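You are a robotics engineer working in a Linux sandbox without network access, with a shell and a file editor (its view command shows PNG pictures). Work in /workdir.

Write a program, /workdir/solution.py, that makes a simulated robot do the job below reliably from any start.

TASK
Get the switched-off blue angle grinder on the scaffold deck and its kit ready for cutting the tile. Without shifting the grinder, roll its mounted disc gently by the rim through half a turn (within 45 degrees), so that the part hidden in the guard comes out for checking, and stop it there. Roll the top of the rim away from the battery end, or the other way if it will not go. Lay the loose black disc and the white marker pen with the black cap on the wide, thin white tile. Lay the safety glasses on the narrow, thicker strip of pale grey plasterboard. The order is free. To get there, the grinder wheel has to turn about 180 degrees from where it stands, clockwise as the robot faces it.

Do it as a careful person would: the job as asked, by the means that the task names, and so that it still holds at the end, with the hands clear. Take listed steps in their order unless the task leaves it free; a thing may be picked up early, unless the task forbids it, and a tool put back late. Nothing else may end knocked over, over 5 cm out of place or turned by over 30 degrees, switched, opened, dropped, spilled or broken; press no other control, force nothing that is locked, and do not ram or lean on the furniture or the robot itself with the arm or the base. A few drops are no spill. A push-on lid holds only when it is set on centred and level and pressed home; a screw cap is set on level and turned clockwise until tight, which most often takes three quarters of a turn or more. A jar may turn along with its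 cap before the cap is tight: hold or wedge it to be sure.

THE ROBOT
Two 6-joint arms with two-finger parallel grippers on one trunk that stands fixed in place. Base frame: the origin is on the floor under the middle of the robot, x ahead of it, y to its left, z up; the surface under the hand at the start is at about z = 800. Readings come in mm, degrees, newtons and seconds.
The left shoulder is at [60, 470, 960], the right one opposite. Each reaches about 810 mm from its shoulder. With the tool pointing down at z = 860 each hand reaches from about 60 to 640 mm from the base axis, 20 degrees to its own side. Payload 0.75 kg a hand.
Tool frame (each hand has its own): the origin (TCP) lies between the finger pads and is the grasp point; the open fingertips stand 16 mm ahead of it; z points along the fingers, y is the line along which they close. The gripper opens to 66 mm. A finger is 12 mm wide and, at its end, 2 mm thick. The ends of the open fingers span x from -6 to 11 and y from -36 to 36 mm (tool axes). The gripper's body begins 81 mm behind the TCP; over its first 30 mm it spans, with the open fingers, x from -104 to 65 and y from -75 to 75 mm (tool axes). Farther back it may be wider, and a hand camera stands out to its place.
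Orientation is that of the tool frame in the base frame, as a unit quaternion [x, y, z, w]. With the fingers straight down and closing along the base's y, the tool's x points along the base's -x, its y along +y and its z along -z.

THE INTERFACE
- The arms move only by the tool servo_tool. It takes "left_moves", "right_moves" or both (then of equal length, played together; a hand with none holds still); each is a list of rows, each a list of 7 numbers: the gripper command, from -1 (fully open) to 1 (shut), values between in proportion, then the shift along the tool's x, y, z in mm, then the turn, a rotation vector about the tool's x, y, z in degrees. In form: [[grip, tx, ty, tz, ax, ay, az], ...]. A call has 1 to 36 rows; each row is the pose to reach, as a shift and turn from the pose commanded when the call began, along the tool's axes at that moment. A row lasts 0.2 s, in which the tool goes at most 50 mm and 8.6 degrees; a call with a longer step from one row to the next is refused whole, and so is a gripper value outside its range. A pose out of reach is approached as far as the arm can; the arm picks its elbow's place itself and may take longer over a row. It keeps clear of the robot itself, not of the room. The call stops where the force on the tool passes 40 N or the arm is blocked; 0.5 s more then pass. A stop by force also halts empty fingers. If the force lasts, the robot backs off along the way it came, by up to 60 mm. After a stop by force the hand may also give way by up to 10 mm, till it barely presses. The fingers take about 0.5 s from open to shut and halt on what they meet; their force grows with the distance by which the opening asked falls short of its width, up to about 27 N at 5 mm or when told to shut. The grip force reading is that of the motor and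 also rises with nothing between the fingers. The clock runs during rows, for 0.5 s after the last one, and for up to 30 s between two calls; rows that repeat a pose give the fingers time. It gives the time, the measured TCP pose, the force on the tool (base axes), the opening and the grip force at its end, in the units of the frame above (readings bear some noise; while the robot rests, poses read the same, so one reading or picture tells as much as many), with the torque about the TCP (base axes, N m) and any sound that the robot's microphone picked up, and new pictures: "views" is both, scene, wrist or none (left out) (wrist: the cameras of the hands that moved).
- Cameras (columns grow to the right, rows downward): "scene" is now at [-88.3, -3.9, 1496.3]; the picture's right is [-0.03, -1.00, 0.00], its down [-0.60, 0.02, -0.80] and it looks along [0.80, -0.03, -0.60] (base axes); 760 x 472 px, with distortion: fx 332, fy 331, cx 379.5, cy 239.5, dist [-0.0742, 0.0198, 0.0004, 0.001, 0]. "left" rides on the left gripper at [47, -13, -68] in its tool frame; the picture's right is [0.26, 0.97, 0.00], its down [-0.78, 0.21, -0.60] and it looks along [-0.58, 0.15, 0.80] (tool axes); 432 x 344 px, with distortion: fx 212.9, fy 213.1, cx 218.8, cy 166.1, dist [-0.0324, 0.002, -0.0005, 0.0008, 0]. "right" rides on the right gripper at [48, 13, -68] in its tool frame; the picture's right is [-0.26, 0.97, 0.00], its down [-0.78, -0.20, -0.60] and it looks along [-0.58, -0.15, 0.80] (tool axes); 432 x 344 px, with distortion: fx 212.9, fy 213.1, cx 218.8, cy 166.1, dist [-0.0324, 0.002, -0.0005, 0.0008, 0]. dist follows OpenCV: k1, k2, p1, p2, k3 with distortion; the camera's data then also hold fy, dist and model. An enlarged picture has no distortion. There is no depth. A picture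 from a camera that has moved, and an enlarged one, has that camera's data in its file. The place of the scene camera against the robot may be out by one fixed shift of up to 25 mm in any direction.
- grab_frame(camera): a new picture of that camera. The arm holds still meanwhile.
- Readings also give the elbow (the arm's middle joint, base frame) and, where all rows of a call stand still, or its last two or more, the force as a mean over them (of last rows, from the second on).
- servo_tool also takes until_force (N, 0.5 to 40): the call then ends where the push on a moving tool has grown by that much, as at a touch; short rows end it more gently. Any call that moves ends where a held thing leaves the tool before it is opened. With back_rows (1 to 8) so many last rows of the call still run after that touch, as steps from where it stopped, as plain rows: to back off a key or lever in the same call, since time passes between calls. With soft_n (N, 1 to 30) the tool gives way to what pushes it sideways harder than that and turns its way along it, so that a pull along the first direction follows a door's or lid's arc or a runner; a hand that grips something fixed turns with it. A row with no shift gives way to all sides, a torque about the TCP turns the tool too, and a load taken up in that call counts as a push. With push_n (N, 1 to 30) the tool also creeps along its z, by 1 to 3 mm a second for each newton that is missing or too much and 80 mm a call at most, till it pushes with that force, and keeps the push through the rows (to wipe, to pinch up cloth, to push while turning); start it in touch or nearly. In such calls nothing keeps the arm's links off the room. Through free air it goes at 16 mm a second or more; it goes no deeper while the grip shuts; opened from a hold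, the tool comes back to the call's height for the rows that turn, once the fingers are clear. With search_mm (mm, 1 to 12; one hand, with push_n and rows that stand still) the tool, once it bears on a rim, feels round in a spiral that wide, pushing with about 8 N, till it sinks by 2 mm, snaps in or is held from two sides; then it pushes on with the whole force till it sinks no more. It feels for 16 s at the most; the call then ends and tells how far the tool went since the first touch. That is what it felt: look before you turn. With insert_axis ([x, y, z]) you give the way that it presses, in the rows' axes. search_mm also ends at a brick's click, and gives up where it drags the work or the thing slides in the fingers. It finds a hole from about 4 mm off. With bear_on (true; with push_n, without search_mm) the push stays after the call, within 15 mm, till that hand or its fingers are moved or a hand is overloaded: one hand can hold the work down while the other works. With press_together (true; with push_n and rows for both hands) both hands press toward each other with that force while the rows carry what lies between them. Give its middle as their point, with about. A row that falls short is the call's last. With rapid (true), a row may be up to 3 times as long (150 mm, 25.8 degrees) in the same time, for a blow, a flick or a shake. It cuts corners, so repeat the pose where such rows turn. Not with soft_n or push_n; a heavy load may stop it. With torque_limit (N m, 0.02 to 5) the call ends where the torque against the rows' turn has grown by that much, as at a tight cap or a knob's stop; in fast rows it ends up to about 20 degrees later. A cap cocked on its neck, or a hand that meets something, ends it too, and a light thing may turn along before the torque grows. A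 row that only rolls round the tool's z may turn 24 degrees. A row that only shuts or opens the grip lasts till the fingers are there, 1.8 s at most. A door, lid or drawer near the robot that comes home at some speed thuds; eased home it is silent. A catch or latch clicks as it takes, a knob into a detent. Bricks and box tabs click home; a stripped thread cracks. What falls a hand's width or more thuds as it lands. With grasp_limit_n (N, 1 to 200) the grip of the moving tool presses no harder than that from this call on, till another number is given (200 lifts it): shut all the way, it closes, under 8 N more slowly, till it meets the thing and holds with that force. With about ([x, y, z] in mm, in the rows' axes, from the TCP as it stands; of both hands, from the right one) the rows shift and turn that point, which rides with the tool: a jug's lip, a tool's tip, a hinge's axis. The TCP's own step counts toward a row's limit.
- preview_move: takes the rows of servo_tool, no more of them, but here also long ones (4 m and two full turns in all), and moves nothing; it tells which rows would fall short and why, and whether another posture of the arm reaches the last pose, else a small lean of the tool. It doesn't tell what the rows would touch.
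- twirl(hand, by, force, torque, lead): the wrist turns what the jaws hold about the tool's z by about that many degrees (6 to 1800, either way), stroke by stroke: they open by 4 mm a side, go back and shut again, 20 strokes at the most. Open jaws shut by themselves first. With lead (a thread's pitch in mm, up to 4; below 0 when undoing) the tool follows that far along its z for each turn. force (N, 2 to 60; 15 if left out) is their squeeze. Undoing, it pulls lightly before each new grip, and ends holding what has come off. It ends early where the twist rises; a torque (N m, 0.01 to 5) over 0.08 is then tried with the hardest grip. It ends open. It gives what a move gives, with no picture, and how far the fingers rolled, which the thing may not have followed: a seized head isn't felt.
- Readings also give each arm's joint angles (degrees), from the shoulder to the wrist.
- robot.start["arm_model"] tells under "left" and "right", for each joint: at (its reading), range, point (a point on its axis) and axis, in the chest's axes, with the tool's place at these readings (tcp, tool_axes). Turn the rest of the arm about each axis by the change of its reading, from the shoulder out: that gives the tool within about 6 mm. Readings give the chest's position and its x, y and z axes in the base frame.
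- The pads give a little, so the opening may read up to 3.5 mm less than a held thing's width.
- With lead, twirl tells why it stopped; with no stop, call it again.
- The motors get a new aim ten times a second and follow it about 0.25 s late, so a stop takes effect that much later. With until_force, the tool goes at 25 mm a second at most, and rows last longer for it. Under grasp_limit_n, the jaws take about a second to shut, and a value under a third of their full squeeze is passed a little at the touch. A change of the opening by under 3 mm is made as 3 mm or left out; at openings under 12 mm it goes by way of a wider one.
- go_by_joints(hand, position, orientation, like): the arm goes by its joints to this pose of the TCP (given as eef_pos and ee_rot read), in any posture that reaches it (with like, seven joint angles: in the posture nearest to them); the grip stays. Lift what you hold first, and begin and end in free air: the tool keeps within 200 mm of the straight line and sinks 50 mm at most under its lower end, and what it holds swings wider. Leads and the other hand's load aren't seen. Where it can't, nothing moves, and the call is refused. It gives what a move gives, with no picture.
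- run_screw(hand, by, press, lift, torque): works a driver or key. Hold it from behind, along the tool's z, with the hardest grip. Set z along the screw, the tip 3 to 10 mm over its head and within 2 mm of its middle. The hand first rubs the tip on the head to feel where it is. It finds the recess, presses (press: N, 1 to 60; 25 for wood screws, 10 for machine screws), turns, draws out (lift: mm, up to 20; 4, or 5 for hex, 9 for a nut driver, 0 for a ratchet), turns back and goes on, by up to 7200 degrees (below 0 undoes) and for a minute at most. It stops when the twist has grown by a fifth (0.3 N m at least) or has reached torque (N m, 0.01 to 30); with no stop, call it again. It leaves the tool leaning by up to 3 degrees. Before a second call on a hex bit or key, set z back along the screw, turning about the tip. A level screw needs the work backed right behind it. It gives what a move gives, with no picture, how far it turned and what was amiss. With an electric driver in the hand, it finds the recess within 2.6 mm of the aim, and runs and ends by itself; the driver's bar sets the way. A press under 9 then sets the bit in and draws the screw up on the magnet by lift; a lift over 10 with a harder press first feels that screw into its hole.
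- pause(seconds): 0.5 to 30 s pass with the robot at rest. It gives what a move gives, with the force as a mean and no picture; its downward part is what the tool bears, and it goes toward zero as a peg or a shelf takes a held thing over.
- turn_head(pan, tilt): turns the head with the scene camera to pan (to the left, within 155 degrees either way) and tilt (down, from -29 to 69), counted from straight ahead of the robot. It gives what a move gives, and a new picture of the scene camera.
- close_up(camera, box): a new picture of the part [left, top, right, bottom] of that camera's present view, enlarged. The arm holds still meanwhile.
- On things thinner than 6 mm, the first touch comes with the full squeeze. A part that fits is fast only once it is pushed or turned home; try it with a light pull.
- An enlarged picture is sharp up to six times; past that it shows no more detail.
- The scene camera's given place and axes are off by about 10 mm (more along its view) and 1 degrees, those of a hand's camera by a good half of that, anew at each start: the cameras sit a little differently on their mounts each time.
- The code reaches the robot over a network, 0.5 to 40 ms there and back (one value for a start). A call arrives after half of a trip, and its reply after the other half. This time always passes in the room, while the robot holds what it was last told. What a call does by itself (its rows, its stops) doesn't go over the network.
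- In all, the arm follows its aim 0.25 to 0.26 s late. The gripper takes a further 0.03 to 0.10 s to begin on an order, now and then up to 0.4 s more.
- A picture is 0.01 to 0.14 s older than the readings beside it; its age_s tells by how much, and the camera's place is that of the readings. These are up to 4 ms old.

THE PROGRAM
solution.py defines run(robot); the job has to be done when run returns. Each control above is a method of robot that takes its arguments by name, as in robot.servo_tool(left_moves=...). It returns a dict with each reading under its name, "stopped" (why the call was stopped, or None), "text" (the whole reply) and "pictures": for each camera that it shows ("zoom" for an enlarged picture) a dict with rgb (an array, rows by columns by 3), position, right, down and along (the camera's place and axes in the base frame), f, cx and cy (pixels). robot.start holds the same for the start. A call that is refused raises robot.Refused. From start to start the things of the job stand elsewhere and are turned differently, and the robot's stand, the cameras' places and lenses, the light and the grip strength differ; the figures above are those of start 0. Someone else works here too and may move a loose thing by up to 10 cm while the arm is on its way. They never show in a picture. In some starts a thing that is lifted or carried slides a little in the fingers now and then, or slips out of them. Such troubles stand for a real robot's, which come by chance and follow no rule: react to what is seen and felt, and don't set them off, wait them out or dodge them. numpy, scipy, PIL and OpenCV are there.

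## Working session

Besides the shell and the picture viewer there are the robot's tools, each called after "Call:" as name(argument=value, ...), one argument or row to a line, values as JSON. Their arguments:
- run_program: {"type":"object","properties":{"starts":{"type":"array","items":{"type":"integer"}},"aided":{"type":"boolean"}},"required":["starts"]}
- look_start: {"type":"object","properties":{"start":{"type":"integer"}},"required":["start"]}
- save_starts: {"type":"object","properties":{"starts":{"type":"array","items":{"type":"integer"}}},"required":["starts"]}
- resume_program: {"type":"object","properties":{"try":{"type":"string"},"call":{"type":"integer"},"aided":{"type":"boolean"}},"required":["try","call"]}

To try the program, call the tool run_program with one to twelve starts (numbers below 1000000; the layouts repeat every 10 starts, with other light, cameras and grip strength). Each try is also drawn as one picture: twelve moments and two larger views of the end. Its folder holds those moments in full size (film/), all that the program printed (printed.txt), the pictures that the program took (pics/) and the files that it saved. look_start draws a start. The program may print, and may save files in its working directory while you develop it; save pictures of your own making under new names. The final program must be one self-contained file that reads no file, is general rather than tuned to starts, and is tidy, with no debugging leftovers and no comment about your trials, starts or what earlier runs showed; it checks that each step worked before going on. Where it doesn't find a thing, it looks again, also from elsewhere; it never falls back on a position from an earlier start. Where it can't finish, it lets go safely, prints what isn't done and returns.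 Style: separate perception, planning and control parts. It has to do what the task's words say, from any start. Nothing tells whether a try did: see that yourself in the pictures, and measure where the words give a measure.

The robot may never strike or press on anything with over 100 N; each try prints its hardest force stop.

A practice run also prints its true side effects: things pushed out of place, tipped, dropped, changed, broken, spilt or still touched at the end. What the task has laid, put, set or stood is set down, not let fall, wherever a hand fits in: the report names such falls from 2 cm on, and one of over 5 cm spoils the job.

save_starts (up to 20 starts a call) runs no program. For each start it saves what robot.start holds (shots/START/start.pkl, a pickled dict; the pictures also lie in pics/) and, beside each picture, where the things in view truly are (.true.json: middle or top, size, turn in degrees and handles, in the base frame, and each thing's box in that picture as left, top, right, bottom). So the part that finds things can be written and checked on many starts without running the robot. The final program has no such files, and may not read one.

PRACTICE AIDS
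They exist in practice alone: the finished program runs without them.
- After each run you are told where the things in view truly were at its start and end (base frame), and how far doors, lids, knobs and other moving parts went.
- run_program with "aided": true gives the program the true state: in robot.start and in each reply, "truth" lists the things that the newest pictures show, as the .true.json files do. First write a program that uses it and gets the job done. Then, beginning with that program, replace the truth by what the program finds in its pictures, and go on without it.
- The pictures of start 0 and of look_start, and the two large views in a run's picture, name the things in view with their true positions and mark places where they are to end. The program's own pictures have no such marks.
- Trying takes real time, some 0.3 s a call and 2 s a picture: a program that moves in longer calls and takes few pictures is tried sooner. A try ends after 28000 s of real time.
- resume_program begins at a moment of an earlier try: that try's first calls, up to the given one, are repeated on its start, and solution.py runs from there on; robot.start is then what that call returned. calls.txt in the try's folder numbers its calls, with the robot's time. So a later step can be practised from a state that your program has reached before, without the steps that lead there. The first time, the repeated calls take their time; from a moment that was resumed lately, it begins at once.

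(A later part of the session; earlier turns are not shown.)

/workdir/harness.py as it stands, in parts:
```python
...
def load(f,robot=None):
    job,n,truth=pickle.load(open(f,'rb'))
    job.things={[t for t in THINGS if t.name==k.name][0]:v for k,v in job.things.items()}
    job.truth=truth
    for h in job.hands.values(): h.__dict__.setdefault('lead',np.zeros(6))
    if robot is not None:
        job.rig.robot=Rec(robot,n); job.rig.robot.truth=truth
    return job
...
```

```bash
cd /workdir; cat src/f_find.py src/h_control.py
```

```text
# =============================================================================
# Perception: finding the things
# =============================================================================

LEAST_SUPPORT = 0.55


class Chart:
    """The edges and colours that pictures from one camera place show on the deck."""
    STEP = 2.0
    DIRECTIONS = 16
    BLOCK = 130
    BORDER = 180

    def __init__(self, views, centre, half):
        self.views = views
        self.layers = {}
        for view in views:
            self.plan = Plan(view, centre, half, self.STEP, DECK_Z)
            if self.plan.valid.any():
                for key, layer in self._layers(self.plan).items():
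                    layer = np.pad(layer * self.plan.valid, self.BORDER).astype(np.float32)
                    self.layers[key] = np.maximum(layer, self.layers.get(key, 0.0))

    def _layers(self, plan):
        slope = np.dstack(np.gradient(cv2.GaussianBlur(plan.shade, (0, 0), 0.6)))
        size = np.linalg.norm(slope, axis=-1)
        strength, normals = size / np.hypot(size, 0.025), unit(slope)
        tone = plan.shade - np.median(plan.shade[plan.valid])
        blueness = np.log((plan.rgb[..., 2] + 10.0) / (plan.rgb[..., 0] + 10.0))
        layers = {k: strength * np.clip(normals @ heading(360.0 * k / self.DIRECTIONS)[:2], 0, 1) ** 6
                  for k in range(self.DIRECTIONS)}
        layers[BLACK] = np.clip((-tone - 0.2) / 0.35, 0, 1)
        layers = {key: cv2.GaussianBlur(cv2.dilate(layer.astype(np.float32), np.ones((3, 3))), (0, 0), 0.7)
                  for key, layer in layers.items()}
        for k in range(self.DIRECTIONS):
            layers[EITHER, k] = np.maximum(layers[k], layers[(k + self.DIRECTIONS // 2) % self.DIRECTIONS])
        layers[BLUE] = np.clip((blueness - np.median(blueness[plan.valid]) - 0.15) / 0.3, 0, 1)
        layers[PLAIN] = np.exp(-(cv2.GaussianBlur(size, (0, 0), 2.0) / 0.015) ** 2) * (tone > -0.15)
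        return layers

    def _flatten(self, points, z=DECK_Z):
        """Where the camera's rays through these points meet a level plane."""
        eye = self.views[0].pose.place
        return eye + (points - eye) * (z - eye[2]) / (points[..., 2:] - eye[2])

    def _template(self, shape, pose):
        """The layer, the cell offset and the weight of each probe for a shape at this pose."""
        view = self.views[0]
        probes = []
        for part in (p for p in shape.parts if p.look):
            points, ahead = rim(part, shape.parts, pose, view, 9.0)
            places = self._flatten(pose.apply(points))
            outward = unit(np.cross(self._flatten(pose.apply(points + ahead)) - places, UP))
            if part.look == WIRE:
                outward = np.r_[outward, -outward]
                places = np.r_[places, places] + outward * part.width / 2
            else:
                middle = self._flatten(pose.apply(part.points.mean(0)))
                outward *= np.sign(((places - middle) * outward).sum(1))[:, None]
            for place, normal in zip(places, outward * (-1 if part.look == BRIGHT else 1)):
                k = round(bearing(normal) * self.DIRECTIONS / 360.0) % self.DIRECTIONS
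                probes.append(((EITHER, k) if part.look == EITHER else k, place, 1.0))
        edge_count = len(probes)
        for key, points in shape.patches.items():
            probes += [(key, place, 0.7 * edge_count / len(points)) for place in self._flatten(pose.apply(points))]
        keys, places, weights = zip(*probes)
        offsets = np.round((np.array(places) - self._flatten(self._middle(shape, pose)))[:, :2] / self.STEP)
        offsets = np.clip(offsets.astype(int), -self.BORDER, self.BORDER) + self.BORDER
        return zip(keys, offsets, np.array(weights, np.float32) / sum(weights))

    @staticmethod
    def _middle(shape, pose):
        return pose.place + UP * shape.top / 2

    def guesses(self, shape, count=3):
        """The likeliest poses of a shape on the deck, best first, each with a score up to 1."""
        size = np.array(self.plan.valid.shape)
        best, yaws = np.zeros(size), np.zeros(size)
        for i in range(0, size[0], self.BLOCK):
            for j in range(0, size[1], self.BLOCK):
                block = np.s_[i:i + self.BLOCK, j:j + self.BLOCK]
                rows, columns = best[block].shape
                middle = self.plan.places([i + rows / 2, j + columns / 2])
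                for yaw in np.arange(0.0, shape.period, 4.0):
                    score = np.zeros((rows, columns), np.float32)
                    for key, (a, b), weight in self._template(shape, Pose.level(middle, yaw)):
                        score += weight * self.layers[key][i + a:i + a + rows, j + b:j + b + columns]
                    yaws[block][score > best[block]] = yaw
                    best[block] = np.maximum(best[block], score)
        peaks = sorted(map(tuple, np.argwhere(best == ndimage.maximum_filter(best, 15))), key=lambda c: -best[c])
        middles = [self._flatten(self.plan.places(cell), DECK_Z + shape.top / 2) for cell in peaks[:count]]
        return [(best[cell], Pose.level(at_height(middle, DECK_Z), yaws[cell])) for cell, middle in zip(peaks, middles)]


def settled(shape, pose, things):
    """How a thing at this place and heading comes to rest on the deck and on the flat things there."""
    level = Pose.level(pose.place, pose.yaw)
    floors = np.full(len(shape.sole), DECK_Z)
    for other in {TILE, STRIP, DISC} & set(things) - {shape}:
        points = things[other].local(level.apply(shape.sole))
        for low, high in other.blocks:
            over = np.all((points[:, :2] > low[:2]) & (points[:, :2] < high[:2]), axis=1)
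            floors[over] = np.maximum(floors[over], things[other].place[2] + high[2])
    terms = np.c_[shape.sole[:, :2], np.ones(len(floors))]
    rise_x, rise_y, z = linprog([0.0, 0.0, 1.0], A_ub=-terms, b_ub=-floors, bounds=(None, None)).x
    return Pose(at_height(pose.place, z), level.axes @ turn(np.degrees(np.arctan([rise_y, -rise_x, 0.0]))))


def along_sight(pose, view, z):
    """A pose moved to another height so that it keeps its place in a view."""
    ray = pose.place - view.pose.place
    return pose.shifted(ray * (z - pose.place[2]) / ray[2])


def doubt(shape, pose, views):
    """What speaks against a black and white thing being at this pose: too little contrast."""
    if shape.contrast is None:
        return 0.0
    white, black = (np.concatenate([view.brightness(pose.apply(points)) for view in views])
                    for points in shape.contrast)
    if not (white.size and black.size):
        return 0.2
    return float(np.clip(0.6 * (1.05 - np.median(white) + np.median(black)), 0.0, 0.4))


def fit_thing(shape, guess, views, rise=0.0):
    """Fit a thing that is at rest; its height may be off by about `rise`."""
    fit = fit_shape(shape.parts, guess, views, np.array([0.0, 0.0, 3.5, 7.0, 7.0, rise]))
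    return replace(fit, support=fit.support - doubt(shape, fit.pose, views))


def fit_near(shape, guess, views, rise=0.0):
    """Fit a thing from a guess that may be a centimetre or two off."""
    starts = [guess, *(guess.shifted(9.0 * way) for way in heading(np.arange(0.0, 360.0, 60.0)))]
    fits = [fit_thing(shape, start, views, rise) for start in starts]
    best = max(fits, key=lambda fit: fit.support * np.sqrt(fit.count))
    return fit_thing(shape, best.pose, views, rise)


def search(shape, chart, things, known=None):
    """The poses at which a chart shows a thing, each with its merit; `known` is where it was last."""
    def at_rest(guess):
        if shape.sole is None:
            return guess if known is None else along_sight(guess, chart.views[0], known.place[2])
        for _ in range(2):
            rest = settled(shape, guess, things)
            guess = Pose(along_sight(guess, chart.views[0], rest.place[2]).place, rest.axes)
        return guess

    found, solid = [], without(things, *BASES, *BASES.values())
    for score, guess in chart.guesses(shape):
        fit = fit_near(shape, at_rest(guess), chart.views)
        if score + fit.support > shape.least_merit and clearance([fit.pose.place + 10.0 * UP], solid) > 0.0:
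            nearby = known is not None and level_distance(fit.pose.place, known.place) < 120.0
            found.append((score + fit.support + 0.3 * nearby, fit.pose))
    if known is not None and (fit := fit_thing(shape, at_rest(known), chart.views)).support > LEAST_SUPPORT:
        found.append((0.7 + fit.support, fit.pose))
    return found


def likeliest(found):
    return max(found, key=lambda entry: entry[0])[1]


# =============================================================================
# Control
# =============================================================================

class Setback(Exception):
    """A step did not go as planned."""


class Rig:
    """The robot, its newest readings and its calibration."""

    def __init__(self, robot):
        self.robot = robot
        self.readings = dict(robot.start)
        models = {name: ArmModel(robot.start, name) for name in HANDS}
        mounts = {name: self.read_pose(name).inverse() @ View(robot.start["pictures"][name], name).pose
                  for name in HANDS}
        self.calibration = Calibration(models, mounts)
        self.hands = {name: Hand(self, name, models[name]) for name in HANDS}
        self.overview = None

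    def call(self, control, **arguments):
        try:
            reply = getattr(self.robot, control)(**arguments)
        except self.robot.Refused as refusal:
            raise Setback(f"the robot refused {control}: {refusal}") from refusal
        self.readings.update(reply)
        return reply

    def read_pose(self, hand):
        return Pose(np.array(self.readings[f"{hand}_eef_pos"], float),
                    Rotation.from_quat(self.readings[f"{hand}_ee_rot"]).as_matrix())

    def face_deck(self):
        self.overview = View(self.call("turn_head", pan=0, tilt=48)["pictures"]["scene"], "scene")

    def enlarge(self, view, point, span):
        """A new, enlarged picture around a point, `span` mm wide there."""
        zoom = np.clip(view.size[0] / (span * view.pixels_per_mm(point)), 1.2, 6.0)
        size = view.size / zoom
        corner = np.clip(view.project(point) - size / 2, 0, view.size - size)
        reply = self.call("close_up", camera=view.camera, box=[int(v) for v in (*corner, *(corner + size))])
        return View(reply["pictures"]["zoom"], view.camera)


class Hand:
    """Moves one hand to true poses, and looks through its camera.

    Friction lets a joint follow only once its aim is some way ahead of it. `lead`
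    keeps track of that way, so that it can be taken up at once when a joint turns back.
    """
    FRICTION = np.array([0.12, 0.5, 0.35, 0.1, 0.22, 0.0])
    FRICTION_BY_REACH = np.array([0.0, 0.75, 0.0, 0.0, 0.0, 0.0])
    MOST_WIND_UP = np.array([0.0, 1.0, 0.5, 0.0, 0.0, 0.0])

    def __init__(self, rig, name, model):
        self.rig, self.name, self.model = rig, name, model
        self.routes = Routes(model)
        self.side = 1.0 if name == "left" else -1.0
        self.opening = OPEN_WIDTH
        self.lead = np.zeros(6)

    @property
    def angles(self):
        return self.model.pick(self.rig.readings[f"{self.name}_joint angles"])

    @property
    def width(self):
        return self.rig.readings[f"{self.name}_gripper_width"]

    @property
    def pose(self):
        return self.rig.calibration.true_tool(self.name, self.rig.read_pose(self.name), self.angles)

    def look(self, references=()):
        picture = self.rig.call("grab_frame", camera=self.name)["pictures"][self.name]
        return self.rig.calibration.learn(View(picture, self.name), self.angles, self.width, references)

    def _friction(self, tool):
        reach = level_distance(self.model.wrist(tool), self.model.shoulder) / self.model.span
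        return self.FRICTION + reach * self.FRICTION_BY_REACH

    def _rows(self, poses):
        """Rows that take the tool through these true poses, with the joints' angles and lead at their end."""
        start, angles, lead = self.rig.read_pose(self.name), self.angles, self.lead
        offset = self.pose.inverse() @ start
        rows = []
        for pose in poses:
            reached = self.model.inverse(pose @ offset, angles)
            if reached is not None:
                friction = self._friction(pose)
                lead = np.clip(lead + 6.0 * (reached - angles), np.minimum(lead, -friction), np.maximum(lead, friction))
                angles, read = reached, pose @ offset
                offset = self.rig.calibration.true_tool(self.name, read, angles).inverse() @ read
            take_up = self.model.forward(angles)[0].inverse() @ self.model.forward(angles + lead - self.lead)[0]
            step = start.inverse() @ pose @ offset @ take_up
            rows.append(np.r_[step.place, turn_of(step.axes)])
        return rows, angles, lead

    def _play(self, rows, **options):
        grip = 1.0 - 2.0 * self.opening / OPEN_WIDTH
        steps = [np.zeros(6)]
        for row in rows:
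            change = row - steps[-1]
            count = int(max(np.linalg.norm(change[:3]) / 45.0, np.linalg.norm(change[3:]) / 8.0)) + 1
            steps += list(np.linspace(steps[-1], row, count + 1)[1:])
        moves = [[grip, *map(float, step)] for step in steps[1:]]
        return self.rig.call("servo_tool", **{f"{self.name}_moves": moves}, **options)["stopped"]

    def _go(self, poses):
        """One call through these poses; returns why it was stopped, or None."""
        before = self.angles
        rows, aim, lead = self._rows(poses)
        stopped = self._play(rows)
        friction, way, gone = self._friction(self.pose), np.sign(lead), self.angles - before
        short = np.abs(gone) < 4.0
        ahead = way * (lead + short * (aim - self.angles))
        ahead = np.where(way * gone > 0.15, np.maximum(ahead, np.minimum(way * lead, friction)), ahead)
        self.lead = np.zeros(6) if stopped else way * np.clip(ahead, -friction, friction + short * self.MOST_WIND_UP)
        return stopped

    def follow(self, poses, at_once=16):
        """Go through these poses; each call also makes up for the miss so far.

        On a stretched arm the joints' friction alone can read as enough force for a
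        stop, so such a stop is believed only when it comes again.
        """
        for part in np.array_split(np.arange(len(poses)), -(-len(poses) // at_once)):
            leg = [poses[k] for k in part]
            stopped = self._go(leg)
            if stopped and "force" in stopped and self.model.slack(self.pose) < 90.0:
                nearest = np.argmin([np.linalg.norm(pose.place - self.pose.place) for pose in leg])
                corners = [self.pose, *leg[nearest:]]
                stopped = self._go(self.routes.through(corners, 15.0))
            if stopped:
                raise Setback(f"the {self.name} arm {stopped}")

    def slide(self, goal, step=10.0):
        self.follow(self.routes.line(self.pose, goal, step))

    def close_in(self, goal, way, distances):
        """Near a pose in stages along one way, so that the joints' friction keeps its direction."""
        for distance in distances:
            self.slide(goal.shifted(-distance * way), 4.0)

    def miss(self, goal, way):
        """How far the fingertips are beside the line on which they close in on a pose."""
        return np.linalg.norm(np.cross(self.pose.apply(FINGER_END) - goal.apply(FINGER_END), way))

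    def line_up(self, goal, way, distance, within):
        """Stand this far short of a pose, and well in line with it."""
        for _ in range(4):
            self.close_in(goal, way, distance + np.array([12.0, 6.0, 0.0]))
            if self.miss(goal, way) <= within:
                return
            self.slide(goal.shifted(-(distance + 22.0) * way))
        raise Setback(f"the {self.name} hand does not get in line")

    def touch_down(self, goal):
        """Lower the tool to a pose on the deck, and on till the deck stops it."""
        self.close_in(goal, -UP, (5.0,))
        for depth in (1.5, 5.0, 8.5):
            self.close_in(goal, -UP, (-depth,))
            if self.pose.place[2] - goal.place[2] + depth > 2.5:
                return

    def draw_back(self):
        """Take the fingers off what they have let go of."""
        start = self.pose
        self.close_in(start, -way_out(start), (6.0, 22.0))
        self.slide(self.routes.drawn_in(start.shifted(22.0 * way_out(start) + 30.0 * UP)))

    def travel(self, goal):
        self.follow(self.routes.overhead(self.pose, goal))

    def set_opening(self, opening, **options):
        """Move the fingers. A stop by force halts them but also eases the arm, so they get a second go."""
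        self.opening = min(opening, OPEN_WIDTH)
        if self._play([np.zeros(6)] * 3, **options):
            self.lead = np.zeros(6)
            self._play([np.zeros(6)] * 3, **options)

    def park(self):
        rest = Pose(np.array([300.0, 540.0 * self.side, DECK_Z + 280.0]), TOOL_DOWN)
        if level_distance(self.pose.place, rest.place) > 30.0:
            self.travel(rest)
```

```bash
cd /workdir; cat src/g_plan.py; cat build.sh; cat full_dev.py; cat brief.sh
```

```text
# =============================================================================
# Planning
# =============================================================================

LEAST_SLACK, EASY_SLACK = 16.0, 30.0
CRUISE_Z = DECK_Z + 130.0
CARRY_Z = DECK_Z + 36.0
LOWEST_BODY_Z = DECK_Z + 18.0
LEAST_INSET = {DISC: 45.0, PEN: 18.0, GLASSES: 15.0}

# The hand behind the fingers, in the tool's frame: rail, bracket, camera and wrist.
HAND_BLOCKS = (((-31, -76, -88), (31, 76, -58)), ((-116, -25, -150), (-30, 25, -84)),
               ((32, -28, -90), (66, 28, -56)), ((-40, -40, -200), (40, 40, -88)))


def bulk(blocks):
    """Points spread through the room that these boxes take."""
    return np.concatenate([box_corners(*[np.linspace(a, b, 2 + int((b - a) / 28.0)) for a, b in zip(*block)])
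                           for block in blocks])


HAND_BODY = bulk(HAND_BLOCKS)
HAND_CORNERS = np.concatenate([box_corners(*np.transpose(block)) for block in HAND_BLOCKS])


def tool_axes(yaw, lean=np.zeros(3)):
    """A tool that points down, turned by `yaw` and then tipped by a level rotation vector."""
    return turn(lean) @ turn(UP * yaw) @ TOOL_DOWN


def yaw_and_lean(axes):
    pointing = axes[:, 2]
    lean = unit(np.cross(-UP, pointing)) * np.degrees(np.arccos(np.clip(-pointing[2], -1.0, 1.0)))
    return bearing((turn(-lean) @ axes @ TOOL_DOWN)[:, 0]), lean


def tool_with_tips_at(point, axes):
    return Pose(point - axes @ FINGER_END, axes)


def backed_off(tool, distance):
    return tool.shifted(-distance * tool.axes[:, 2])


def hand_points(width):
    return np.concatenate([HAND_BODY, *both_fingers(FINGER_HULL, width)])


def stand_off(tool, distance, things):
    """A pose this far back along the fingers, and higher up if the hand needs that to keep clear."""
    tool = backed_off(tool, distance)
    while clearance(tool.apply(HAND_BODY), things) < 16.0:
        tool = tool.shifted(3.0 * UP)
    return tool


def way_out(tool):
    """The way in which open fingers come off a thing."""
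    return unit(UP - 2.0 * tool.axes[:, 2])


class Routes:
    """Ways for one arm's tool."""

    def __init__(self, model):
        self.model = model

    def outward(self, tool):
        return unit(at_height(self.model.wrist(tool) - self.model.shoulder, 0.0))

    def roll(self, tool):
        """About how far the wrist is rolled from the middle of its range."""
        return wrap(yaw_and_lean(tool.axes)[0] - bearing(self.outward(tool)))

    def line(self, start, goal, step):
        """Poses from one to another, turning the way round that the wrist allows."""
        ends = np.array([[*p.place, bearing(self.outward(p)) + self.roll(p), *yaw_and_lean(p.axes)[1]]
                         for p in (start, goal)])
        change = ends[1] - ends[0]
        swing = abs(change[3]) + np.linalg.norm(change[4:])
        count = int(np.ceil(max(np.linalg.norm(change[:3]) / step, swing / min(6.0, 0.4 * step), 1e-3)))
        return [Pose(row[:3], tool_axes(row[3], row[4:])) for row in np.linspace(*ends, count + 1)[1:]]

    def through(self, corners, step):
        return [pose for a, b in zip(corners, corners[1:]) for pose in self.line(a, b, step)]

    def reaches(self, tool):
        if self.model.slack(tool) < LEAST_SLACK or abs(self.roll(tool)) > 155.0:
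            return False
        angles = self.model.zero
        for pose in [*self.line(self.model.tool, tool, 30.0)[::4], tool]:
            angles = self.model.inverse(self.drawn_in(pose), angles)
            if angles is None:
                return False
        return self.model.margin(angles) > 8.0

    def drawn_in(self, tool):
        while self.model.slack(tool) < LEAST_SLACK:
            tool = tool.shifted(-2.0 * self.outward(tool))
        return tool

    def leant_out(self, tool):
        for _ in range(30):
            if self.model.slack(tool) >= EASY_SLACK:
                break
            tool = tool.turned(np.cross(self.outward(tool), UP))
        return self.drawn_in(tool)

    def overhead(self, start, goal):
        """The way of an empty hand: up, across above everything, and down."""
        tops = [tool.shifted(UP * max(0.0, CRUISE_Z - tool.apply(hand_points(OPEN_WIDTH))[:, 2].min()))
                for tool in (start, goal)]
        return [self.drawn_in(pose) for pose in self.through([start, *tops, goal], 30.0)]

    def low(self, start, goal, load, grinder):
        """The way of a hand with a load (points in the tool's frame).

        It stays close over the deck and goes round the grinder, or else over it.
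        """
        points = np.r_[load, hand_points(OPEN_WIDTH)]

        def lifted(tool, extra):
            return tool.shifted(UP * (CARRY_Z + extra - tool.apply(load)[:, 2].min()))

        def carried(tool, dodge=np.zeros(3)):
            return lifted(self.leant_out(lifted(tool.shifted(dodge), dodge[2])), dodge[2])

        def room(tool):
            return clearance(tool.apply(points), {GRINDER: grinder})

        way = [start, *self.line(start, goal, 12.0)]
        wanted = np.clip(min(room(carried(start)), room(carried(goal))) - 1.0, 8.0, 22.0)
        aside = unit(np.cross(goal.place - start.place, UP))
        if aside @ (grinder.apply(GRINDER_MIDDLE) - start.place) > 0:
            aside = -aside
        for side in (aside, UP):
            needs = np.array([next((s for s in np.arange(0.0, 200.0, 5.0) if room(carried(tool, s * side)) >= wanted),
                                   200.0) for tool in way])
            if needs.max() < 200.0:
                break
        apart = np.abs(np.subtract.outer(*[np.arange(len(way))] * 2))
        dodges = np.outer((needs - 8.0 * apart).max(1), side)
        return self.through([start, carried(start), *map(carried, way, dodges), carried(goal)], 20.0)


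@dataclass(eq=False)
class Grip:
    """How the tool holds a thing: its pose in the thing's frame, and what the fingers do."""
    pose: Pose
    width: float
    opening: float
    force: float
    cost: float

    def holds(self, reading):
        """Whether this reading of the opening tells of the thing between the fingers."""
        return max(self.width - 6.0, 0.7) < reading < self.width + 5.0


def disc_grips():
    """One finger in the bore and one on the rim."""
    inner = BORE_RADIUS - 1.5
    for side, flip, lean in itertools.product(range(0, 360, 15), (90, -90), range(-30, 31, 5)):
        axes = tool_axes(side + flip) @ turn([0.0, lean, 0.0])
        tips = heading(side) * (DISC_RADIUS + inner) / 2 + UP * (0.3 + 5.0 * abs(np.sin(np.radians(lean))))
        tips += at_height(6.0 * axes[:, 2], 0.0)
        yield Grip(tool_with_tips_at(tips, axes), DISC_RADIUS - inner, DISC_RADIUS - inner + 14.0, 200.0,
                   (lean / 12.0) ** 2)


def pen_grips():
    """Across the barrel, as deep as the deck allows."""
    alongs = (-56, -45, -25, 0, 35, 45, 55)
    for flip, along, pitch, roll in itertools.product((0, 180), alongs, range(-45, 46, 5), range(-30, 31, 5)):
        axes = turn([roll, 0.0, 0.0]) @ turn([0.0, pitch, 0.0]) @ tool_axes(flip)
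        depth = (PEN_RADIUS - 1.0 - np.abs(axes[2, :2]) @ [5.0, PEN_RADIUS]) / -axes[2, 2]
        if depth > 2.0:
            tips = np.array([along, 0.0, PEN_RADIUS]) + depth * axes[:, 2]
            yield Grip(tool_with_tips_at(tips, axes), 2 * PEN_RADIUS, 38.0 - abs(roll) / 3.0, 200.0,
                       (pitch / 35.0) ** 2 + (roll / 14.0) ** 2 + (along / 45.0) ** 2 + (along / 50.0) ** 8)


def glasses_grips():
    """On the brow bar, with the fingers sloping like the lens under it."""
    bridge = GLASSES_FRAME[5]
    for end, flip, lean in itertools.product(GLASSES_FRAME[[4, 6]], (90, -90), (30, 35, 40, 45)):
        bar = unit(end - bridge)
        ahead = unit(np.cross(bar, UP)) * np.sign(bar[1])
        axes = tool_axes(bearing(ahead) + flip, np.cross(ahead, UP) * lean)
        yield Grip(tool_with_tips_at(bridge + 12.0 * bar + 11.0 * axes[:, 2], axes), 5.0, 24.0, 14.0,
                   ((lean - 36.0) / 10.0) ** 2)


GRIPS = {DISC: disc_grips, PEN: pen_grips, GLASSES: glasses_grips}


def is_laid(shape, things):
    """Whether a thing lies flat on its base, with its middle well inside the edges."""
    base = BASES[shape]
    if shape not in things or base not in things:
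        return False
    middle = things[base].local(settled(shape, things[shape], things).place)
    corner = base.blocks[0][1]
    return bool(np.all(np.abs(middle[:2]) < corner[:2] - LEAST_INSET[shape]) and abs(middle[2] - corner[2]) < 1.0)


def spots(shape, things):
    """Free places for a thing in the frame of its base, each with a cost for lying near an edge or a neighbour."""
    base = things[BASES[shape]]
    neighbours = {other: base.inverse() @ pose for other, pose in without(things, shape).items() if other in BASES}
    if shape is GLASSES:
        return [(Pose.level([x, 0.0, STRIP_THICKNESS], yaw).shifted(-10.0 * heading(yaw)), (x / 40.0) ** 2)
                for x, yaw in itertools.product((-30.0, 0.0, 30.0), (90, -90))]
    if shape is DISC:
        grid = itertools.product((-17.0, 0.0, 17.0), (-32.0, 32.0), [0])
    else:
        grid = itertools.product(range(-60, 61, 10), range(-80, 81, 10), range(0, 180, 15))
    found = []
    for x, y, yaw in grid:
        pose = Pose.level([x, y, TILE_THICKNESS], yaw)
        inset = (TILE_HALF - np.abs(pose.apply(shape.corners)[:, :2])).min()
        if inset > 6.0:
            gap = clearance(pose.apply(bulk(shape.blocks)), neighbours)
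            if gap > 10.0:
                could_roll_off = shape is PEN and base.apply(pose.place)[0] < base.place[0] - 40.0
                found.append((pose, (8.0 / inset) ** 2 + (14.0 / gap) ** 2 + 0.7 * could_roll_off))
    return found


def lies(shape, spot):
    """The ways in which a thing can lie on a spot and look the same."""
    if shape is DISC:
        return [spot.turned(UP * yaw) for yaw in range(0, 360, 15)]
    if shape is PEN:
        return [spot.turned(UP * yaw).turned(spot.axes[:, 0] * roll, spot.place + UP * PEN_RADIUS)
                for yaw, roll in itertools.product((0, 180), range(-45, 46, 5))]
    return [spot]


@dataclass
class Transfer:
    """Which hand takes a thing how, and where it lays it (in the frame of its base)."""
    shape: Shape
    hand: str
    grip: Grip
    rest: Pose
    cost: float


def strain(model, wrists):
    """A cost that grows as the arm stretches to bring its wrist to these places."""
    slack = model.span - np.linalg.norm(wrists - model.shoulder, axis=-1)
    return np.where(slack < LEAST_SLACK + 3.0, np.inf, (np.maximum(40.0 - slack, 0.0) / 20.0) ** 2)


def has_room(routes, tool, opening, things):
    """Whether the hand gets to this pose and away again without touching anything else."""
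    body = tool.apply(HAND_BODY)
    if body[:, 2].min() < LOWEST_BODY_Z or clearance(np.r_[body, body + 22.0 * way_out(tool)], things) < 10.0:
        return False
    fingers = tool.apply(np.concatenate(both_fingers(FINGER_HULL, opening)))
    return clearance(fingers, without(things, TILE, STRIP)) > 3.0 and routes.reaches(tool)


def sameness(a, b):
    """Near 1 for two poses of the tool that are much the same, near 0 for different ones."""
    swing = 3.0 - np.trace(a.axes.T @ b.axes)
    return np.exp(-(np.linalg.norm(a.place - b.place) / 40.0) ** 2 - swing / 0.15)


class Planner:
    """Chooses the hand, the grip and the place for a thing.

    `tried` holds the poses in which the tool has already gone for something, so that a
    second try differs from the first. `vacated` holds places where things have lain.
    """

    def __init__(self, routes):
        self.routes = routes
        self.tried = []
        self.vacated = []

    def transfer(self, shape, things, places):
        """The least strained way to lay a thing on one of these spots, or None."""
        rests = [(pose, cost) for spot, cost in places for pose in lies(shape, spot)]
        if not rests:
            return None
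        others = without(things, shape)
        goals = [things[BASES[shape]] @ pose for pose, _ in rests]
        goal_axes, goal_places = np.array([g.axes for g in goals]), np.array([g.place for g in goals])
        rest_costs = np.array([cost for _, cost in rests])
        options = []
        for grip, (hand, arm) in itertools.product(GRIPS[shape](), self.routes.items()):
            pick = things[shape] @ grip.pose
            cost = grip.cost + strain(arm.model, arm.model.wrist(pick))
            if np.isfinite(cost):
                cost += (arm.roll(pick) / 150.0) ** 2 + sum(2.0 * sameness(pick, tool) for tool in self.tried)
                costs = cost + rest_costs + strain(arm.model, goal_places + goal_axes @ arm.model.wrist(grip.pose))
                if shape is PEN:
                    costs += (goal_axes[:, 2] @ grip.pose.axes[:, 1] / 0.35) ** 2
                body_heights = goal_places[:, 2] + (goal_axes[:, 2] @ grip.pose.apply(HAND_CORNERS).T).min(1)
                costs[body_heights < LOWEST_BODY_Z] = np.inf
                options += [(costs[k], hand, grip, k) for k in np.argsort(costs)[:40] if np.isfinite(costs[k])]
        can_pick, over_the_top = {}, []
        for cost, hand, grip, k in sorted(options, key=lambda option: option[0]):
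            arm, pick, place = self.routes[hand], things[shape] @ grip.pose, goals[k] @ grip.pose
            if (hand, grip) not in can_pick:
                can_pick[hand, grip] = has_room(arm, pick, grip.opening, others)
            if can_pick[hand, grip] and has_room(arm, place, grip.width + 10.0, others):
                load = grip.pose.local(bulk(shape.blocks))
                way = arm.low(pick, place, load, things[GRINDER])
                if all(tool.apply(load)[:, 2].min() < CARRY_Z + 10.0 for tool in way):
                    return Transfer(shape, hand, grip, rests[k][0], cost)
                over_the_top.append(Transfer(shape, hand, grip, rests[k][0], cost + 20.0))
                if len(over_the_top) > 60:
                    break
        return next(iter(over_the_top), None)

    def direct(self, shape, things):
        """How to lay a thing on its base; the disc leaves the pen a good place if that is still to come."""
        if shape is not DISC or PEN not in things or is_laid(PEN, things):
            return self.transfer(shape, things, spots(shape, things))
        plans = []
        for spot in spots(DISC, things):
            plan = self.transfer(DISC, things, [spot])
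            if plan:
                after = self.direct(PEN, {**things, DISC: things[TILE] @ plan.rest})
                plans.append((plan.cost + (after.cost if after else 100.0), plan))
        return min(plans, key=lambda entry: entry[0])[1] if plans else None

    def relay(self, shape, things):
        """How to bring a thing to a free place on the deck from which it can be laid on its base."""
        places = []
        for place, yaw in itertools.product(self.vacated, range(0, 180, 30)):
            moved = {**things, shape: Pose.level(at_height(place, DECK_Z), yaw)}
            if clearance(moved[shape].apply(bulk(shape.blocks)), without(things, shape)) > 12.0:
                onward = self.transfer(shape, moved, spots(shape, moved))
                if onward:
                    places.append((things[BASES[shape]].inverse() @ moved[shape], onward.cost))
        return self.transfer(shape, things, places)

    def plan(self, shape, things):
        return self.direct(shape, things) or self.relay(shape, things)


def wheel_pinch(grinder, model, start, sweep):
    """The pose in which the tool pinches the wheel's rim `start` degrees off its top, to roll it by `sweep`.

    Angles count toward the battery. The tool is as upright as the arm's reach allows.
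    """
    axis = np.array([1.0, 0.0, 0.0])
    tips = WHEEL_CENTRE + turn(axis * start) @ UP * (WHEEL_RADIUS - 10.0)
    for tilt in sorted(range(-30, 31, 3), key=abs):
        pinch = grinder @ tool_with_tips_at(tips, tool_axes(90.0, axis * (tilt - sweep / 2)))
        if all(model.slack(backed_off(tool, 25.0)) > LEAST_SLACK + 10.0 for tool in wheel_arc(grinder, pinch, sweep)):
            return pinch
    return None


def wheel_arc(grinder, pinch, sweep):
    """The poses of a tool that rolls with the wheel."""
    angles = np.linspace(0.0, sweep, 1 + int(np.ceil(abs(sweep) / 2.5)))
    return [pinch.turned(grinder.axes[:, 0] * angle, grinder.apply(WHEEL_CENTRE)) for angle in angles]


def rim_angle(grinder, tool):
    """Where the fingers hold the rim, counted from the wheel's top toward the battery."""
    _, y, z = grinder.local(tool.apply(FINGER_END - [0.0, 0.0, 4.0])) - WHEEL_CENTRE
    return float(np.degrees(np.arctan2(-y, z)))


#!/bin/bash
cd /workdir; cat src/[a-y]_*.py > core.py
python3 lint.py
import sys; sys.path.insert(0,'/workdir')
from harness import *
def run(robot):
    spy(); spy_job()
    core.run(Rec(robot))
#!/bin/bash
# short digest of a run's log
for d in "$@"; do echo "##### $d"; ./showlog.sh $d/log.txt | awk '
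/^===== survey/{n++; next}
/^(tile|plaster|grinder|loose|marker|safety)/{ if(n==1) {sub(/ \[.* d /," "); printf "%s | ",$0}; next}
/^ undone/{ if(n==1) print ""; next}
/^ search/{ split($3,a,"+"); if(a[1]+a[2]<1.55||/NONE/) printf "%s;",$0; next}
/^ near/{ printf "%s z%s s%s %s;",$2,$(NF-6),$(NF-4),$(NF-1) $NF; next}
/^ #/{ if(/stopped|blocked/) print; else if(/ n3 tip [^e]* F/ && ($(NF-2)>11)) {print ""; print prev2; print prev; print}; prev2=prev; prev=$0; next}
/^saved|^-- (pick|carry|set_down|stroke|study)/{next}
/^ gone/{ match($0,/now.: [-0-9.]*/); printf "%s/%s ",$4,substr($0,RSTART+6,RLENGTH-6); next}
{print}'; echo; done
```

```bash
cd /workdir; ls shots | head -30; ls shots/0 shots/0/pics; python3 -c "
import json,glob
for s in range(10):
    t=json.load(open(glob.glob(f'shots/{s}/pics/*scene*.true.json')[0]))
    t=t if isinstance(t,list) else t.get('things',t)
    for o in t:
        if 'grind' in json.dumps(o): print(s,json.dumps(o)[:420])
"; ls runs | tail -30
```

```text
0
1
10
11
12
13
14
15
16
17
18
19
2
3
4
5
6
7
8
9
shots/0:
pics
start.pkl

shots/0/pics:
000_left.json
000_left.png
000_left.true.json
000_right.json
000_right.png
000_right.true.json
000_scene.json
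000_scene.png
000_scene.true.json
0 {"name": "grinder wheel", "centre": [485.0, -198.0, 851.0], "moves": "turns", "axis": [0.92, -0.4, 0.0], "pivot": [485.0, -198.0, 851.0], "now": -0.0, "shut_open": [0.0, 360.0], "box": [435, 285, 472, 305]}
0 {"name": "grinding disc", "centre": [572.0, -327.0, 803.0], "size": [115.0, 112.0, 6.0], "yaw": 30.0, "tilt": 0, "foot_top_z": [800.0, 806.0], "box": [469, 271, 511, 301]}
0 {"name": "angle grinder switch", "centre": [394.0, -298.0, 877.0], "handles": [[397.0, -299.0, 881.0]], "moves": "turns", "axis": [-0.4, -0.92, 0.0], "pivot": [391.0, -297.0, 870.0], "now": -0.0, "shut_open": [0.0, 60.0], "box": [503, 315, 511, 326]}
0 {"name": "angle grinder", "centre": [396.0, -317.0, 836.0], "size": [344.0, 106.0, 72.0], "yaw": 67.0, "tilt": 0, "foot_top_z": [799.0, 872.0], "box": [436, 294, 591, 379]}
1 {"name": "grinder wheel", "centre": [435.0, -198.0, 851.0], "moves": "turns", "axis": [0.92, -0.4, 0.0], "pivot": [435.0, -198.0, 851.0], "now": -0.0, "shut_open": [0.0, 360.0], "box": [402, 190, 448, 216]}
1 {"name": "grinding disc", "centre": [522.0, -327.0, 803.0], "size": [115.0, 112.0, 6.0], "yaw": 30.0, "tilt": 0, "foot_top_z": [800.0, 806.0], "box": [443, 168, 494, 205]}
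1 {"name": "angle grinder switch", "centre": [344.0, -298.0, 877.0], "handles": [[347.0, -299.0, 881.0]], "moves": "turns", "axis": [-0.4, -0.92, 0.0], "pivot": [341.0, -297.0, 870.0], "now": -0.0, "shut_open": [0.0, 60.0], "box": [486, 220, 494, 232]}
1 {"name": "angle grinder", "centre": [346.0, -317.0, 836.0], "size": [344.0, 106.0, 72.0], "yaw": 67.0, "tilt": 0, "foot_top_z": [799.0, 872.0], "box": [406, 200, 586, 280]}
2 {"name": "grinder wheel", "centre": [435.0, -148.0, 851.0], "moves": "turns", "axis": [0.92, -0.4, 0.0], "pivot": [435.0, -148.0, 851.0], "now": -0.0, "shut_open": [0.0, 360.0], "box": [400, 265, 442, 287]}
2 {"name": "grinding disc", "centre": [522.0, -277.0, 803.0], "size": [115.0, 112.0, 6.0], "yaw": 30.0, "tilt": 0, "foot_top_z": [800.0, 806.0], "box": [442, 244, 490, 280]}
2 {"name": "angle grinder switch", "centre": [344.0, -248.0, 877.0], "handles": [[347.0, -249.0, 881.0]], "moves": "turns", "axis": [-0.4, -0.92, 0.0], "pivot": [341.0, -247.0, 870.0], "now": -0.0, "shut_open": [0.0, 60.0], "box": [477, 298, 486, 309]}
2 {"name": "angle grinder", "centre": [346.0, -267.0, 836.0], "size": [344.0, 106.0, 72.0], "yaw": 67.0, "tilt": 0, "foot_top_z": [799.0, 872.0], "box": [401, 275, 575, 363]}
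3 {"name": "grinder wheel", "centre": [485.0, -198.0, 851.0], "moves": "turns", "axis": [0.92, -0.4, 0.0], "pivot": [485.0, -198.0, 851.0], "now": -0.0, "shut_open": [0.0, 360.0], "box": [445, 186, 487, 210]}
3 {"name": "grinding disc", "centre": [572.0, -327.0, 803.0], "size": [115.0, 112.0, 6.0], "yaw": 30.0, "tilt": 0, "foot_top_z": [800.0, 806.0], "box": [486, 175, 534, 210]}
3 {"name": "angle grinder switch", "centre": [394.0, -298.0, 877.0], "handles": [[397.0, -299.0, 881.0]], "moves": "turns", "axis": [-0.4, -0.92, 0.0], "pivot": [391.0, -297.0, 870.0], "now": -0.0, "shut_open": [0.0, 60.0], "box": [519, 224, 529, 236]}
3 {"name": "angle grinder", "centre": [396.0, -317.0, 836.0], "size": [344.0, 106.0, 72.0], "yaw": 67.0, "tilt": 0, "foot_top_z": [799.0, 872.0], "box": [443, 199, 610, 296]}
4 {"name": "grinder wheel", "centre": [435.0, -248.0, 851.0], "moves": "turns", "axis": [0.92, -0.4, 0.0], "pivot": [435.0, -248.0, 851.0], "now": -0.0, "shut_open": [0.0, 360.0], "box": [490, 211, 539, 238]}
4 {"name": "grinding disc", "centre": [522.0, -377.0, 803.0], "size": [115.0, 112.0, 6.0], "yaw": 30.0, "tilt": 0, "foot_top_z": [800.0, 806.0], "box": [533, 195, 588, 235]}
4 {"name": "angle grinder switch", "centre": [344.0, -348.0, 877.0], "handles": [[347.0, -349.0, 881.0]], "moves": "turns", "axis": [-0.4, -0.92, 0.0], "pivot": [341.0, -347.0, 870.0], "now": -0.0, "shut_open": [0.0, 60.0], "box": [578, 253, 589, 267]}
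4 {"name": "angle grinder", "centre": [346.0, -367.0, 836.0], "size": [344.0, 106.0, 72.0], "yaw": 67.0, "tilt": 0, "foot_top_z": [799.0, 872.0], "box": [489, 224, 675, 336]}
5 {"name": "grinder wheel", "centre": [485.0, -148.0, 851.0], "moves": "turns", "axis": [0.92, -0.4, 0.0], "pivot": [485.0, -148.0, 851.0], "now": -0.0, "shut_open": [0.0, 360.0], "box": [404, 160, 441, 185]}
5 {"name": "grinding disc", "centre": [572.0, -277.0, 803.0], "size": [115.0, 112.0, 6.0], "yaw": 30.0, "tilt": 0, "foot_top_z": [800.0, 806.0], "box": [457, 147, 500, 183]}
5 {"name": "angle grinder switch", "centre": [394.0, -248.0, 877.0], "handles": [[397.0, -249.0, 881.0]], "moves": "turns", "axis": [-0.4, -0.92, 0.0], "pivot": [391.0, -247.0, 870.0], "now": -0.0, "shut_open": [0.0, 60.0], "box": [480, 195, 490, 207]}
5 {"name": "angle grinder", "centre": [396.0, -267.0, 836.0], "size": [344.0, 106.0, 72.0], "yaw": 67.0, "tilt": 0, "foot_top_z": [799.0, 872.0], "box": [403, 173, 578, 265]}
6 {"name": "grinder wheel", "centre": [435.0, -98.0, 851.0], "moves": "turns", "axis": [0.92, -0.4, 0.0], "pivot": [435.0, -98.0, 851.0], "now": -0.0, "shut_open": [0.0, 360.0], "box": [420, 220, 455, 239]}
6 {"name": "grinding disc", "centre": [522.0, -227.0, 803.0], "size": [115.0, 112.0, 6.0], "yaw": 30.0, "tilt": 0, "foot_top_z": [800.0, 806.0], "box": [460, 209, 502, 241]}
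6 {"name": "angle grinder switch", "centre": [344.0, -198.0, 877.0], "handles": [[347.0, -199.0, 881.0]], "moves": "turns", "axis": [-0.4, -0.92, 0.0], "pivot": [341.0, -197.0, 870.0], "now": -0.0, "shut_open": [0.0, 60.0], "box": [480, 255, 489, 265]}
6 {"name": "angle grinder", "centre": [346.0, -217.0, 836.0], "size": [344.0, 106.0, 72.0], "yaw": 67.0, "tilt": 0, "foot_top_z": [799.0, 872.0], "box": [416, 231, 563, 323]}
7 {"name": "grinder wheel", "centre": [435.0, -198.0, 851.0], "moves": "turns", "axis": [0.92, -0.4, 0.0], "pivot": [435.0, -198.0, 851.0], "now": -0.0, "shut_open": [0.0, 360.0], "box": [367, 145, 402, 167]}
7 {"name": "grinding disc", "centre": [522.0, -327.0, 803.0], "size": [115.0, 112.0, 6.0], "yaw": 30.0, "tilt": 0, "foot_top_z": [800.0, 806.0], "box": [399, 128, 439, 157]}
7 {"name": "angle grinder switch", "centre": [344.0, -298.0, 877.0], "handles": [[347.0, -299.0, 881.0]], "moves": "turns", "axis": [-0.4, -0.92, 0.0], "pivot": [341.0, -297.0, 870.0], "now": -0.0, "shut_open": [0.0, 60.0], "box": [433, 167, 440, 176]}
7 {"name": "angle grinder", "centre": [346.0, -317.0, 836.0], "size": [344.0, 106.0, 72.0], "yaw": 67.0, "tilt": 0, "foot_top_z": [799.0, 872.0], "box": [371, 154, 508, 211]}
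8 {"name": "grinder wheel", "centre": [485.0, -148.0, 851.0], "moves": "turns", "axis": [0.92, -0.4, 0.0], "pivot": [485.0, -148.0, 851.0], "now": -0.0, "shut_open": [0.0, 360.0], "box": [516, 148, 561, 173]}
8 {"name": "grinding disc", "centre": [572.0, -277.0, 803.0], "size": [115.0, 112.0, 6.0], "yaw": 30.0, "tilt": 0, "foot_top_z": [800.0, 806.0], "box": [563, 147, 617, 187]}
8 {"name": "angle grinder switch", "centre": [394.0, -248.0, 877.0], "handles": [[397.0, -249.0, 881.0]], "moves": "turns", "axis": [-0.4, -0.92, 0.0], "pivot": [391.0, -247.0, 870.0], "now": -0.0, "shut_open": [0.0, 60.0], "box": [589, 198, 602, 212]}
8 {"name": "angle grinder", "centre": [396.0, -267.0, 836.0], "size": [344.0, 106.0, 72.0], "yaw": 67.0, "tilt": 0, "foot_top_z": [799.0, 872.0], "box": [508, 162, 684, 292]}
9 {"name": "grinder wheel", "centre": [435.0, -148.0, 851.0], "moves": "turns", "axis": [0.92, -0.4, 0.0], "pivot": [435.0, -148.0, 851.0], "now": -0.0, "shut_open": [0.0, 360.0], "box": [460, 289, 495, 308]}
9 {"name": "grinding disc", "centre": [522.0, -277.0, 803.0], "size": [115.0, 112.0, 6.0], "yaw": 30.0, "tilt": 0, "foot_top_z": [800.0, 806.0], "box": [496, 280, 537, 313]}
9 {"name": "angle grinder switch", "centre": [344.0, -248.0, 877.0], "handles": [[347.0, -249.0, 881.0]], "moves": "turns", "axis": [-0.4, -0.92, 0.0], "pivot": [341.0, -247.0, 870.0], "now": -0.0, "shut_open": [0.0, 60.0], "box": [521, 327, 530, 339]}
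9 {"name": "angle grinder", "centre": [346.0, -267.0, 836.0], "size": [344.0, 106.0, 72.0], "yaw": 67.0, "tilt": 0, "foot_top_z": [799.0, 872.0], "box": [456, 298, 607, 404]}
013_start12
013_start8
014_start0
015_start21
015_start28
016_start22
016_start23
016_start29
017_start29
018_start24
018_start25
018_start26
018_start27
018_start34
018_start35
018_start36
018_start37
019_start24
019_start25
019_start26
019_start27
020_start27
021_start30
021_start31
021_start32
021_start33
021_start38
021_start39
021_start45
021_start46
```

View /workdir/start0/pics/000_scene.png

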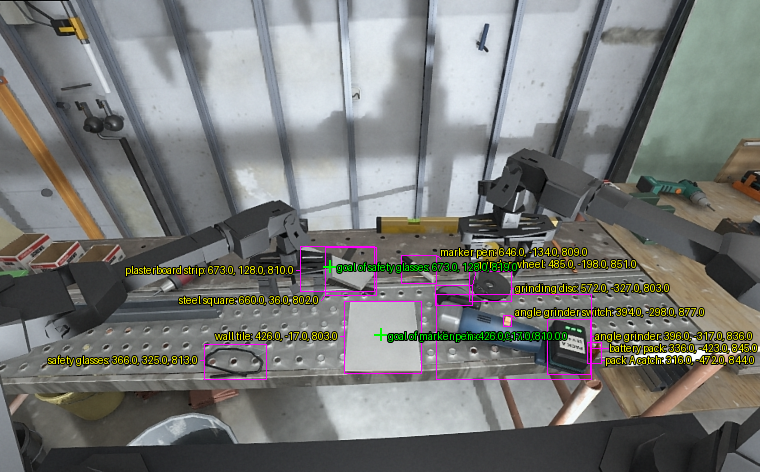

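```bash
cd /workdir; ls runs/017_start29; tail -25 runs/017_start29/printed.txt | cut -c1-300; cat sub.py; cat lint.py; cat harness.py
```

```text
calls.txt
film
film.png
joints.pkl
log.txt
near.pkl
pics
printed.txt
solution.py
surveys.pkl
Done: all three things are laid, and the wheel has turned by 179 degrees.
def sub(p,*pairs):
    p='/workdir/src/'+p; s=open(p).read()
    for a,b in pairs:
        assert s.count(a)==1,(p,a,s.count(a))
        s=s.replace(a,b)
    open(p,'w').write(s)
import ast,sys,collections,builtins,re
src=open('core.py').read(); t=ast.parse(src); n=collections.Counter()
for x in t.body:
    if isinstance(x,(ast.FunctionDef,ast.ClassDef)): n[x.name]+=1
    elif isinstance(x,ast.Assign):
        for y in x.targets:
            for z in ast.walk(y):
                if isinstance(z,ast.Name): n[z.id]+=1
for k,v in n.items():
    if v>1: print('DUPLICATE',k)
bound={a.arg for x in ast.walk(t) if isinstance(x,ast.arguments) for a in x.args+x.kwonlyargs+[y for y in (x.vararg,x.kwarg) if y]}
bound|={x.id for x in ast.walk(t) if isinstance(x,ast.Name) and isinstance(x.ctx,ast.Store)}|{x.name for x in ast.walk(t) if isinstance(x,(ast.FunctionDef,ast.ClassDef,ast.ExceptHandler))}
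imp={(a.asname or a.name).split('.')[0] for x in ast.walk(t) if isinstance(x,(ast.Import,ast.ImportFrom)) for a in x.names}
used={x.id for x in ast.walk(t) if isinstance(x,ast.Name) and isinstance(x.ctx,ast.Load)}
attrs={x.attr for x in ast.walk(t) if isinstance(x,ast.Attribute) and isinstance(x.ctx,ast.Load)}
for k in used-bound-imp-set(dir(builtins)): print('UNDEFINED',k)
for k in (set(n)|imp)-used-{'run'}: print('UNUSED',k)
for x in ast.walk(t):
    if isinstance(x,ast.ClassDef):
        for f in x.body:
            if isinstance(f,ast.FunctionDef) and not f.name.startswith('__') and f.name not in attrs: print('UNUSED method',x.name,f.name)
    if isinstance(x,ast.FunctionDef):
        st={y.id for y in ast.walk(x) if isinstance(y,ast.Name) and isinstance(y.ctx,ast.Store)}|{a.arg for a in x.args.args}
        ld={y.id for y in ast.walk(x) if isinstance(y,ast.Name) and isinstance(y.ctx,ast.Load)}
        for k in st-ld-{'_','self'}: print('unused local',x.name,k)
        for k in st&set(n): print('shadows',x.name,k)
for i,l in enumerate(src.split('\n'),1):
    if len(l)>120: print('LONG',i,len(l))
"""dev only: logging wrappers"""
import pickle, time, json, core
from core import *
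np.set_printoptions(suppress=True,precision=1,linewidth=190)
NAMES={TILE:'wall tile',STRIP:'plasterboard strip',GRINDER:'grinder wheel',DISC:'grinding disc',PEN:'marker pen',GLASSES:'safety glasses'}
REC=[]; LOG=None; JL=[]; VERBOSE=False
def log(*a):
    global LOG
    if LOG is None: LOG=open('log.txt','a')
    print(*a,file=LOG,flush=True)
class Rec:
    def __init__(s,robot,n=0):
        REC[:]=[s]; s.r=robot; s.start=robot.start; s.Refused=robot.Refused; s.n=n; s.truth={t['name']:t for t in robot.start.get('truth',[])}; s.calls=[]
    def __getattr__(s,name):
        def f(**kw):
            r=getattr(s.r,name)(**kw); s.n+=1
            s.truth.update({t['name']:t for t in r.get('truth',None) or []})
            s.calls.append((name,kw,r))
            return r
        return f
def save(job,name):
    r=job.rig.robot; job.rig.robot=None
    pickle.dump((job,r.n,r.truth),open(name+'.pkl','wb')); job.rig.robot=r
    log('saved',name,'at call',r.n)
def load(f,robot=None):
    job,n,truth=pickle.load(open(f,'rb'))
    job.things={[t for t in THINGS if t.name==k.name][0]:v for k,v in job.things.items()}
    job.truth=truth
    for h in job.hands.values(): h.__dict__.setdefault('lead',np.zeros(6))
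    if robot is not None:
        job.rig.robot=Rec(robot,n); job.rig.robot.truth=truth
    return job
def spy():
    play=Hand._play
    def _play(self,rows,**o):
        st=play(self,rows,**o); R=self.rig.readings; p=self.pose
        g=getattr(self,'_goal',None); self._goal=None
        e='' if g is None else 'err %s %s'%(p.apply(FINGER_END)-g.apply(FINGER_END),turn_of(p.axes@g.axes.T))
        if g is not None:
            q0,aim,l0,l1=self._q; J=[0,1,2,4]; f=lambda a:' '.join('%5.2f'%x for x in a[J])
            JL.append((self.name,q0,aim,l0,l1,self.angles,len(rows))); pickle.dump(JL,open('joints.pkl','wb'))
            e+=' dq[%s] short[%s] lead[%s] j5 %d'%(f(aim-q0),f(aim-self.angles),f(l1),self.angles[4]) if VERBOSE else ''
        log(' #%d %s n%d tip'%(self.rig.robot.n,self.name[0],len(rows)),p.apply(FINGER_END),e,'F',np.array(R[self.name+'_wrist_force']).round(0),'w',self.width,R[self.name+'_gripper_force'],'slack %d'%self.model.slack(p),st or '')
        return st
    Hand._play=_play
    rows=Hand._rows
    def _rows(self,poses):
        self._goal=poses[-1]; r=rows(self,poses); self._q=(self.angles,r[1],self.lead,r[2]); return r
    Hand._rows=_rows
def compare(job):
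    for sh,p in job.things.items():
        t=job.rig.robot.truth.get(NAMES[sh])
        if t: log(sh.name,p.place,round(p.yaw,1),'true',t['centre'],t.get('yaw'),'d',(p.place-t['centre'])[:2])
def spy_job(checkpoints=True):
    sv=Job.survey; cnt=[0]
    def survey(self):
        t=time.process_time(); sv(self); log('===== survey t=%.0f cpu %.1f'%(self.rig.readings['t'],time.process_time()-t)); compare(self)
        log('   undone',[s.name for s in self.undone()])
        if checkpoints: save(self,'s%d'%cnt[0]); cnt[0]+=1
    Job.survey=survey
    for n in ('see_to','pick','carry','set_down','stroke','let_go','study_wheel','seek'):
        def w(f,n=n):
            def g(self,*a,**k):
                log('--',n,*[x.name if hasattr(x,'name') else x for x in a if hasattr(x,'name') or isinstance(x,float)])
                try: r=f(self,*a,**k)
                except Setback as e: log('   SETBACK in',n,':',e); raise
                if n=='stroke': log('   gone %.1f rolled %.1f truth'%(r,self.rolled),{k:v for k,v in self.rig.robot.truth.get('grinder wheel',{}).items() if k not in('box','size','name')})
                return r
            return g
        setattr(Job,n,w(getattr(Job,n)))
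    sr=core.search; fn=core.fit_near; fits=[]
    def search(shape,chart,things,known=None):
        g=chart.guesses(shape); chart.guesses=lambda s:g; fits.clear()
        if shape is TILE: pickle.dump((REC[0].n,[bare(v) for v in chart.views],copy.deepcopy(REC[0].truth)),open('surveys.pkl','ab'))
        r=sr(shape,chart,things,known); del chart.guesses
        log('  search',shape.name[:5],' '.join('%.2f+%.2f'%(s,f.support) for (s,_),f in zip(g,fits)),'' if r else 'NONE')
        return r
    core.search=search
    def fit_near(shape,guess,views,*rise):
        f=fn(shape,guess,views,*rise); fits.append(f); t=REC[0].truth.get(NAMES[shape])
        if rise:
            pickle.dump((REC[0].n,shape.name,guess,[bare(v) for v in views],f,t),open('near.pkl','ab'))
            log('   near',shape.name[:5],'moved',f.pose.place-guess.place,round(f.pose.yaw-guess.yaw),'z %.1f sup %.2f n%d'%(f.pose.place[2],f.support,f.count),'d',(f.pose.place-t['centre'])[:2] if t else '')
        return f
    core.fit_near=fit_near
def bare(v):
    v=copy.copy(v); v.__dict__.pop('shade',None); return v
def items(f):
    with open(f,'rb') as h:
        while True:
            try: yield pickle.load(h)
            except EOFError: return
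SH={t.name:t for t in THINGS}
```

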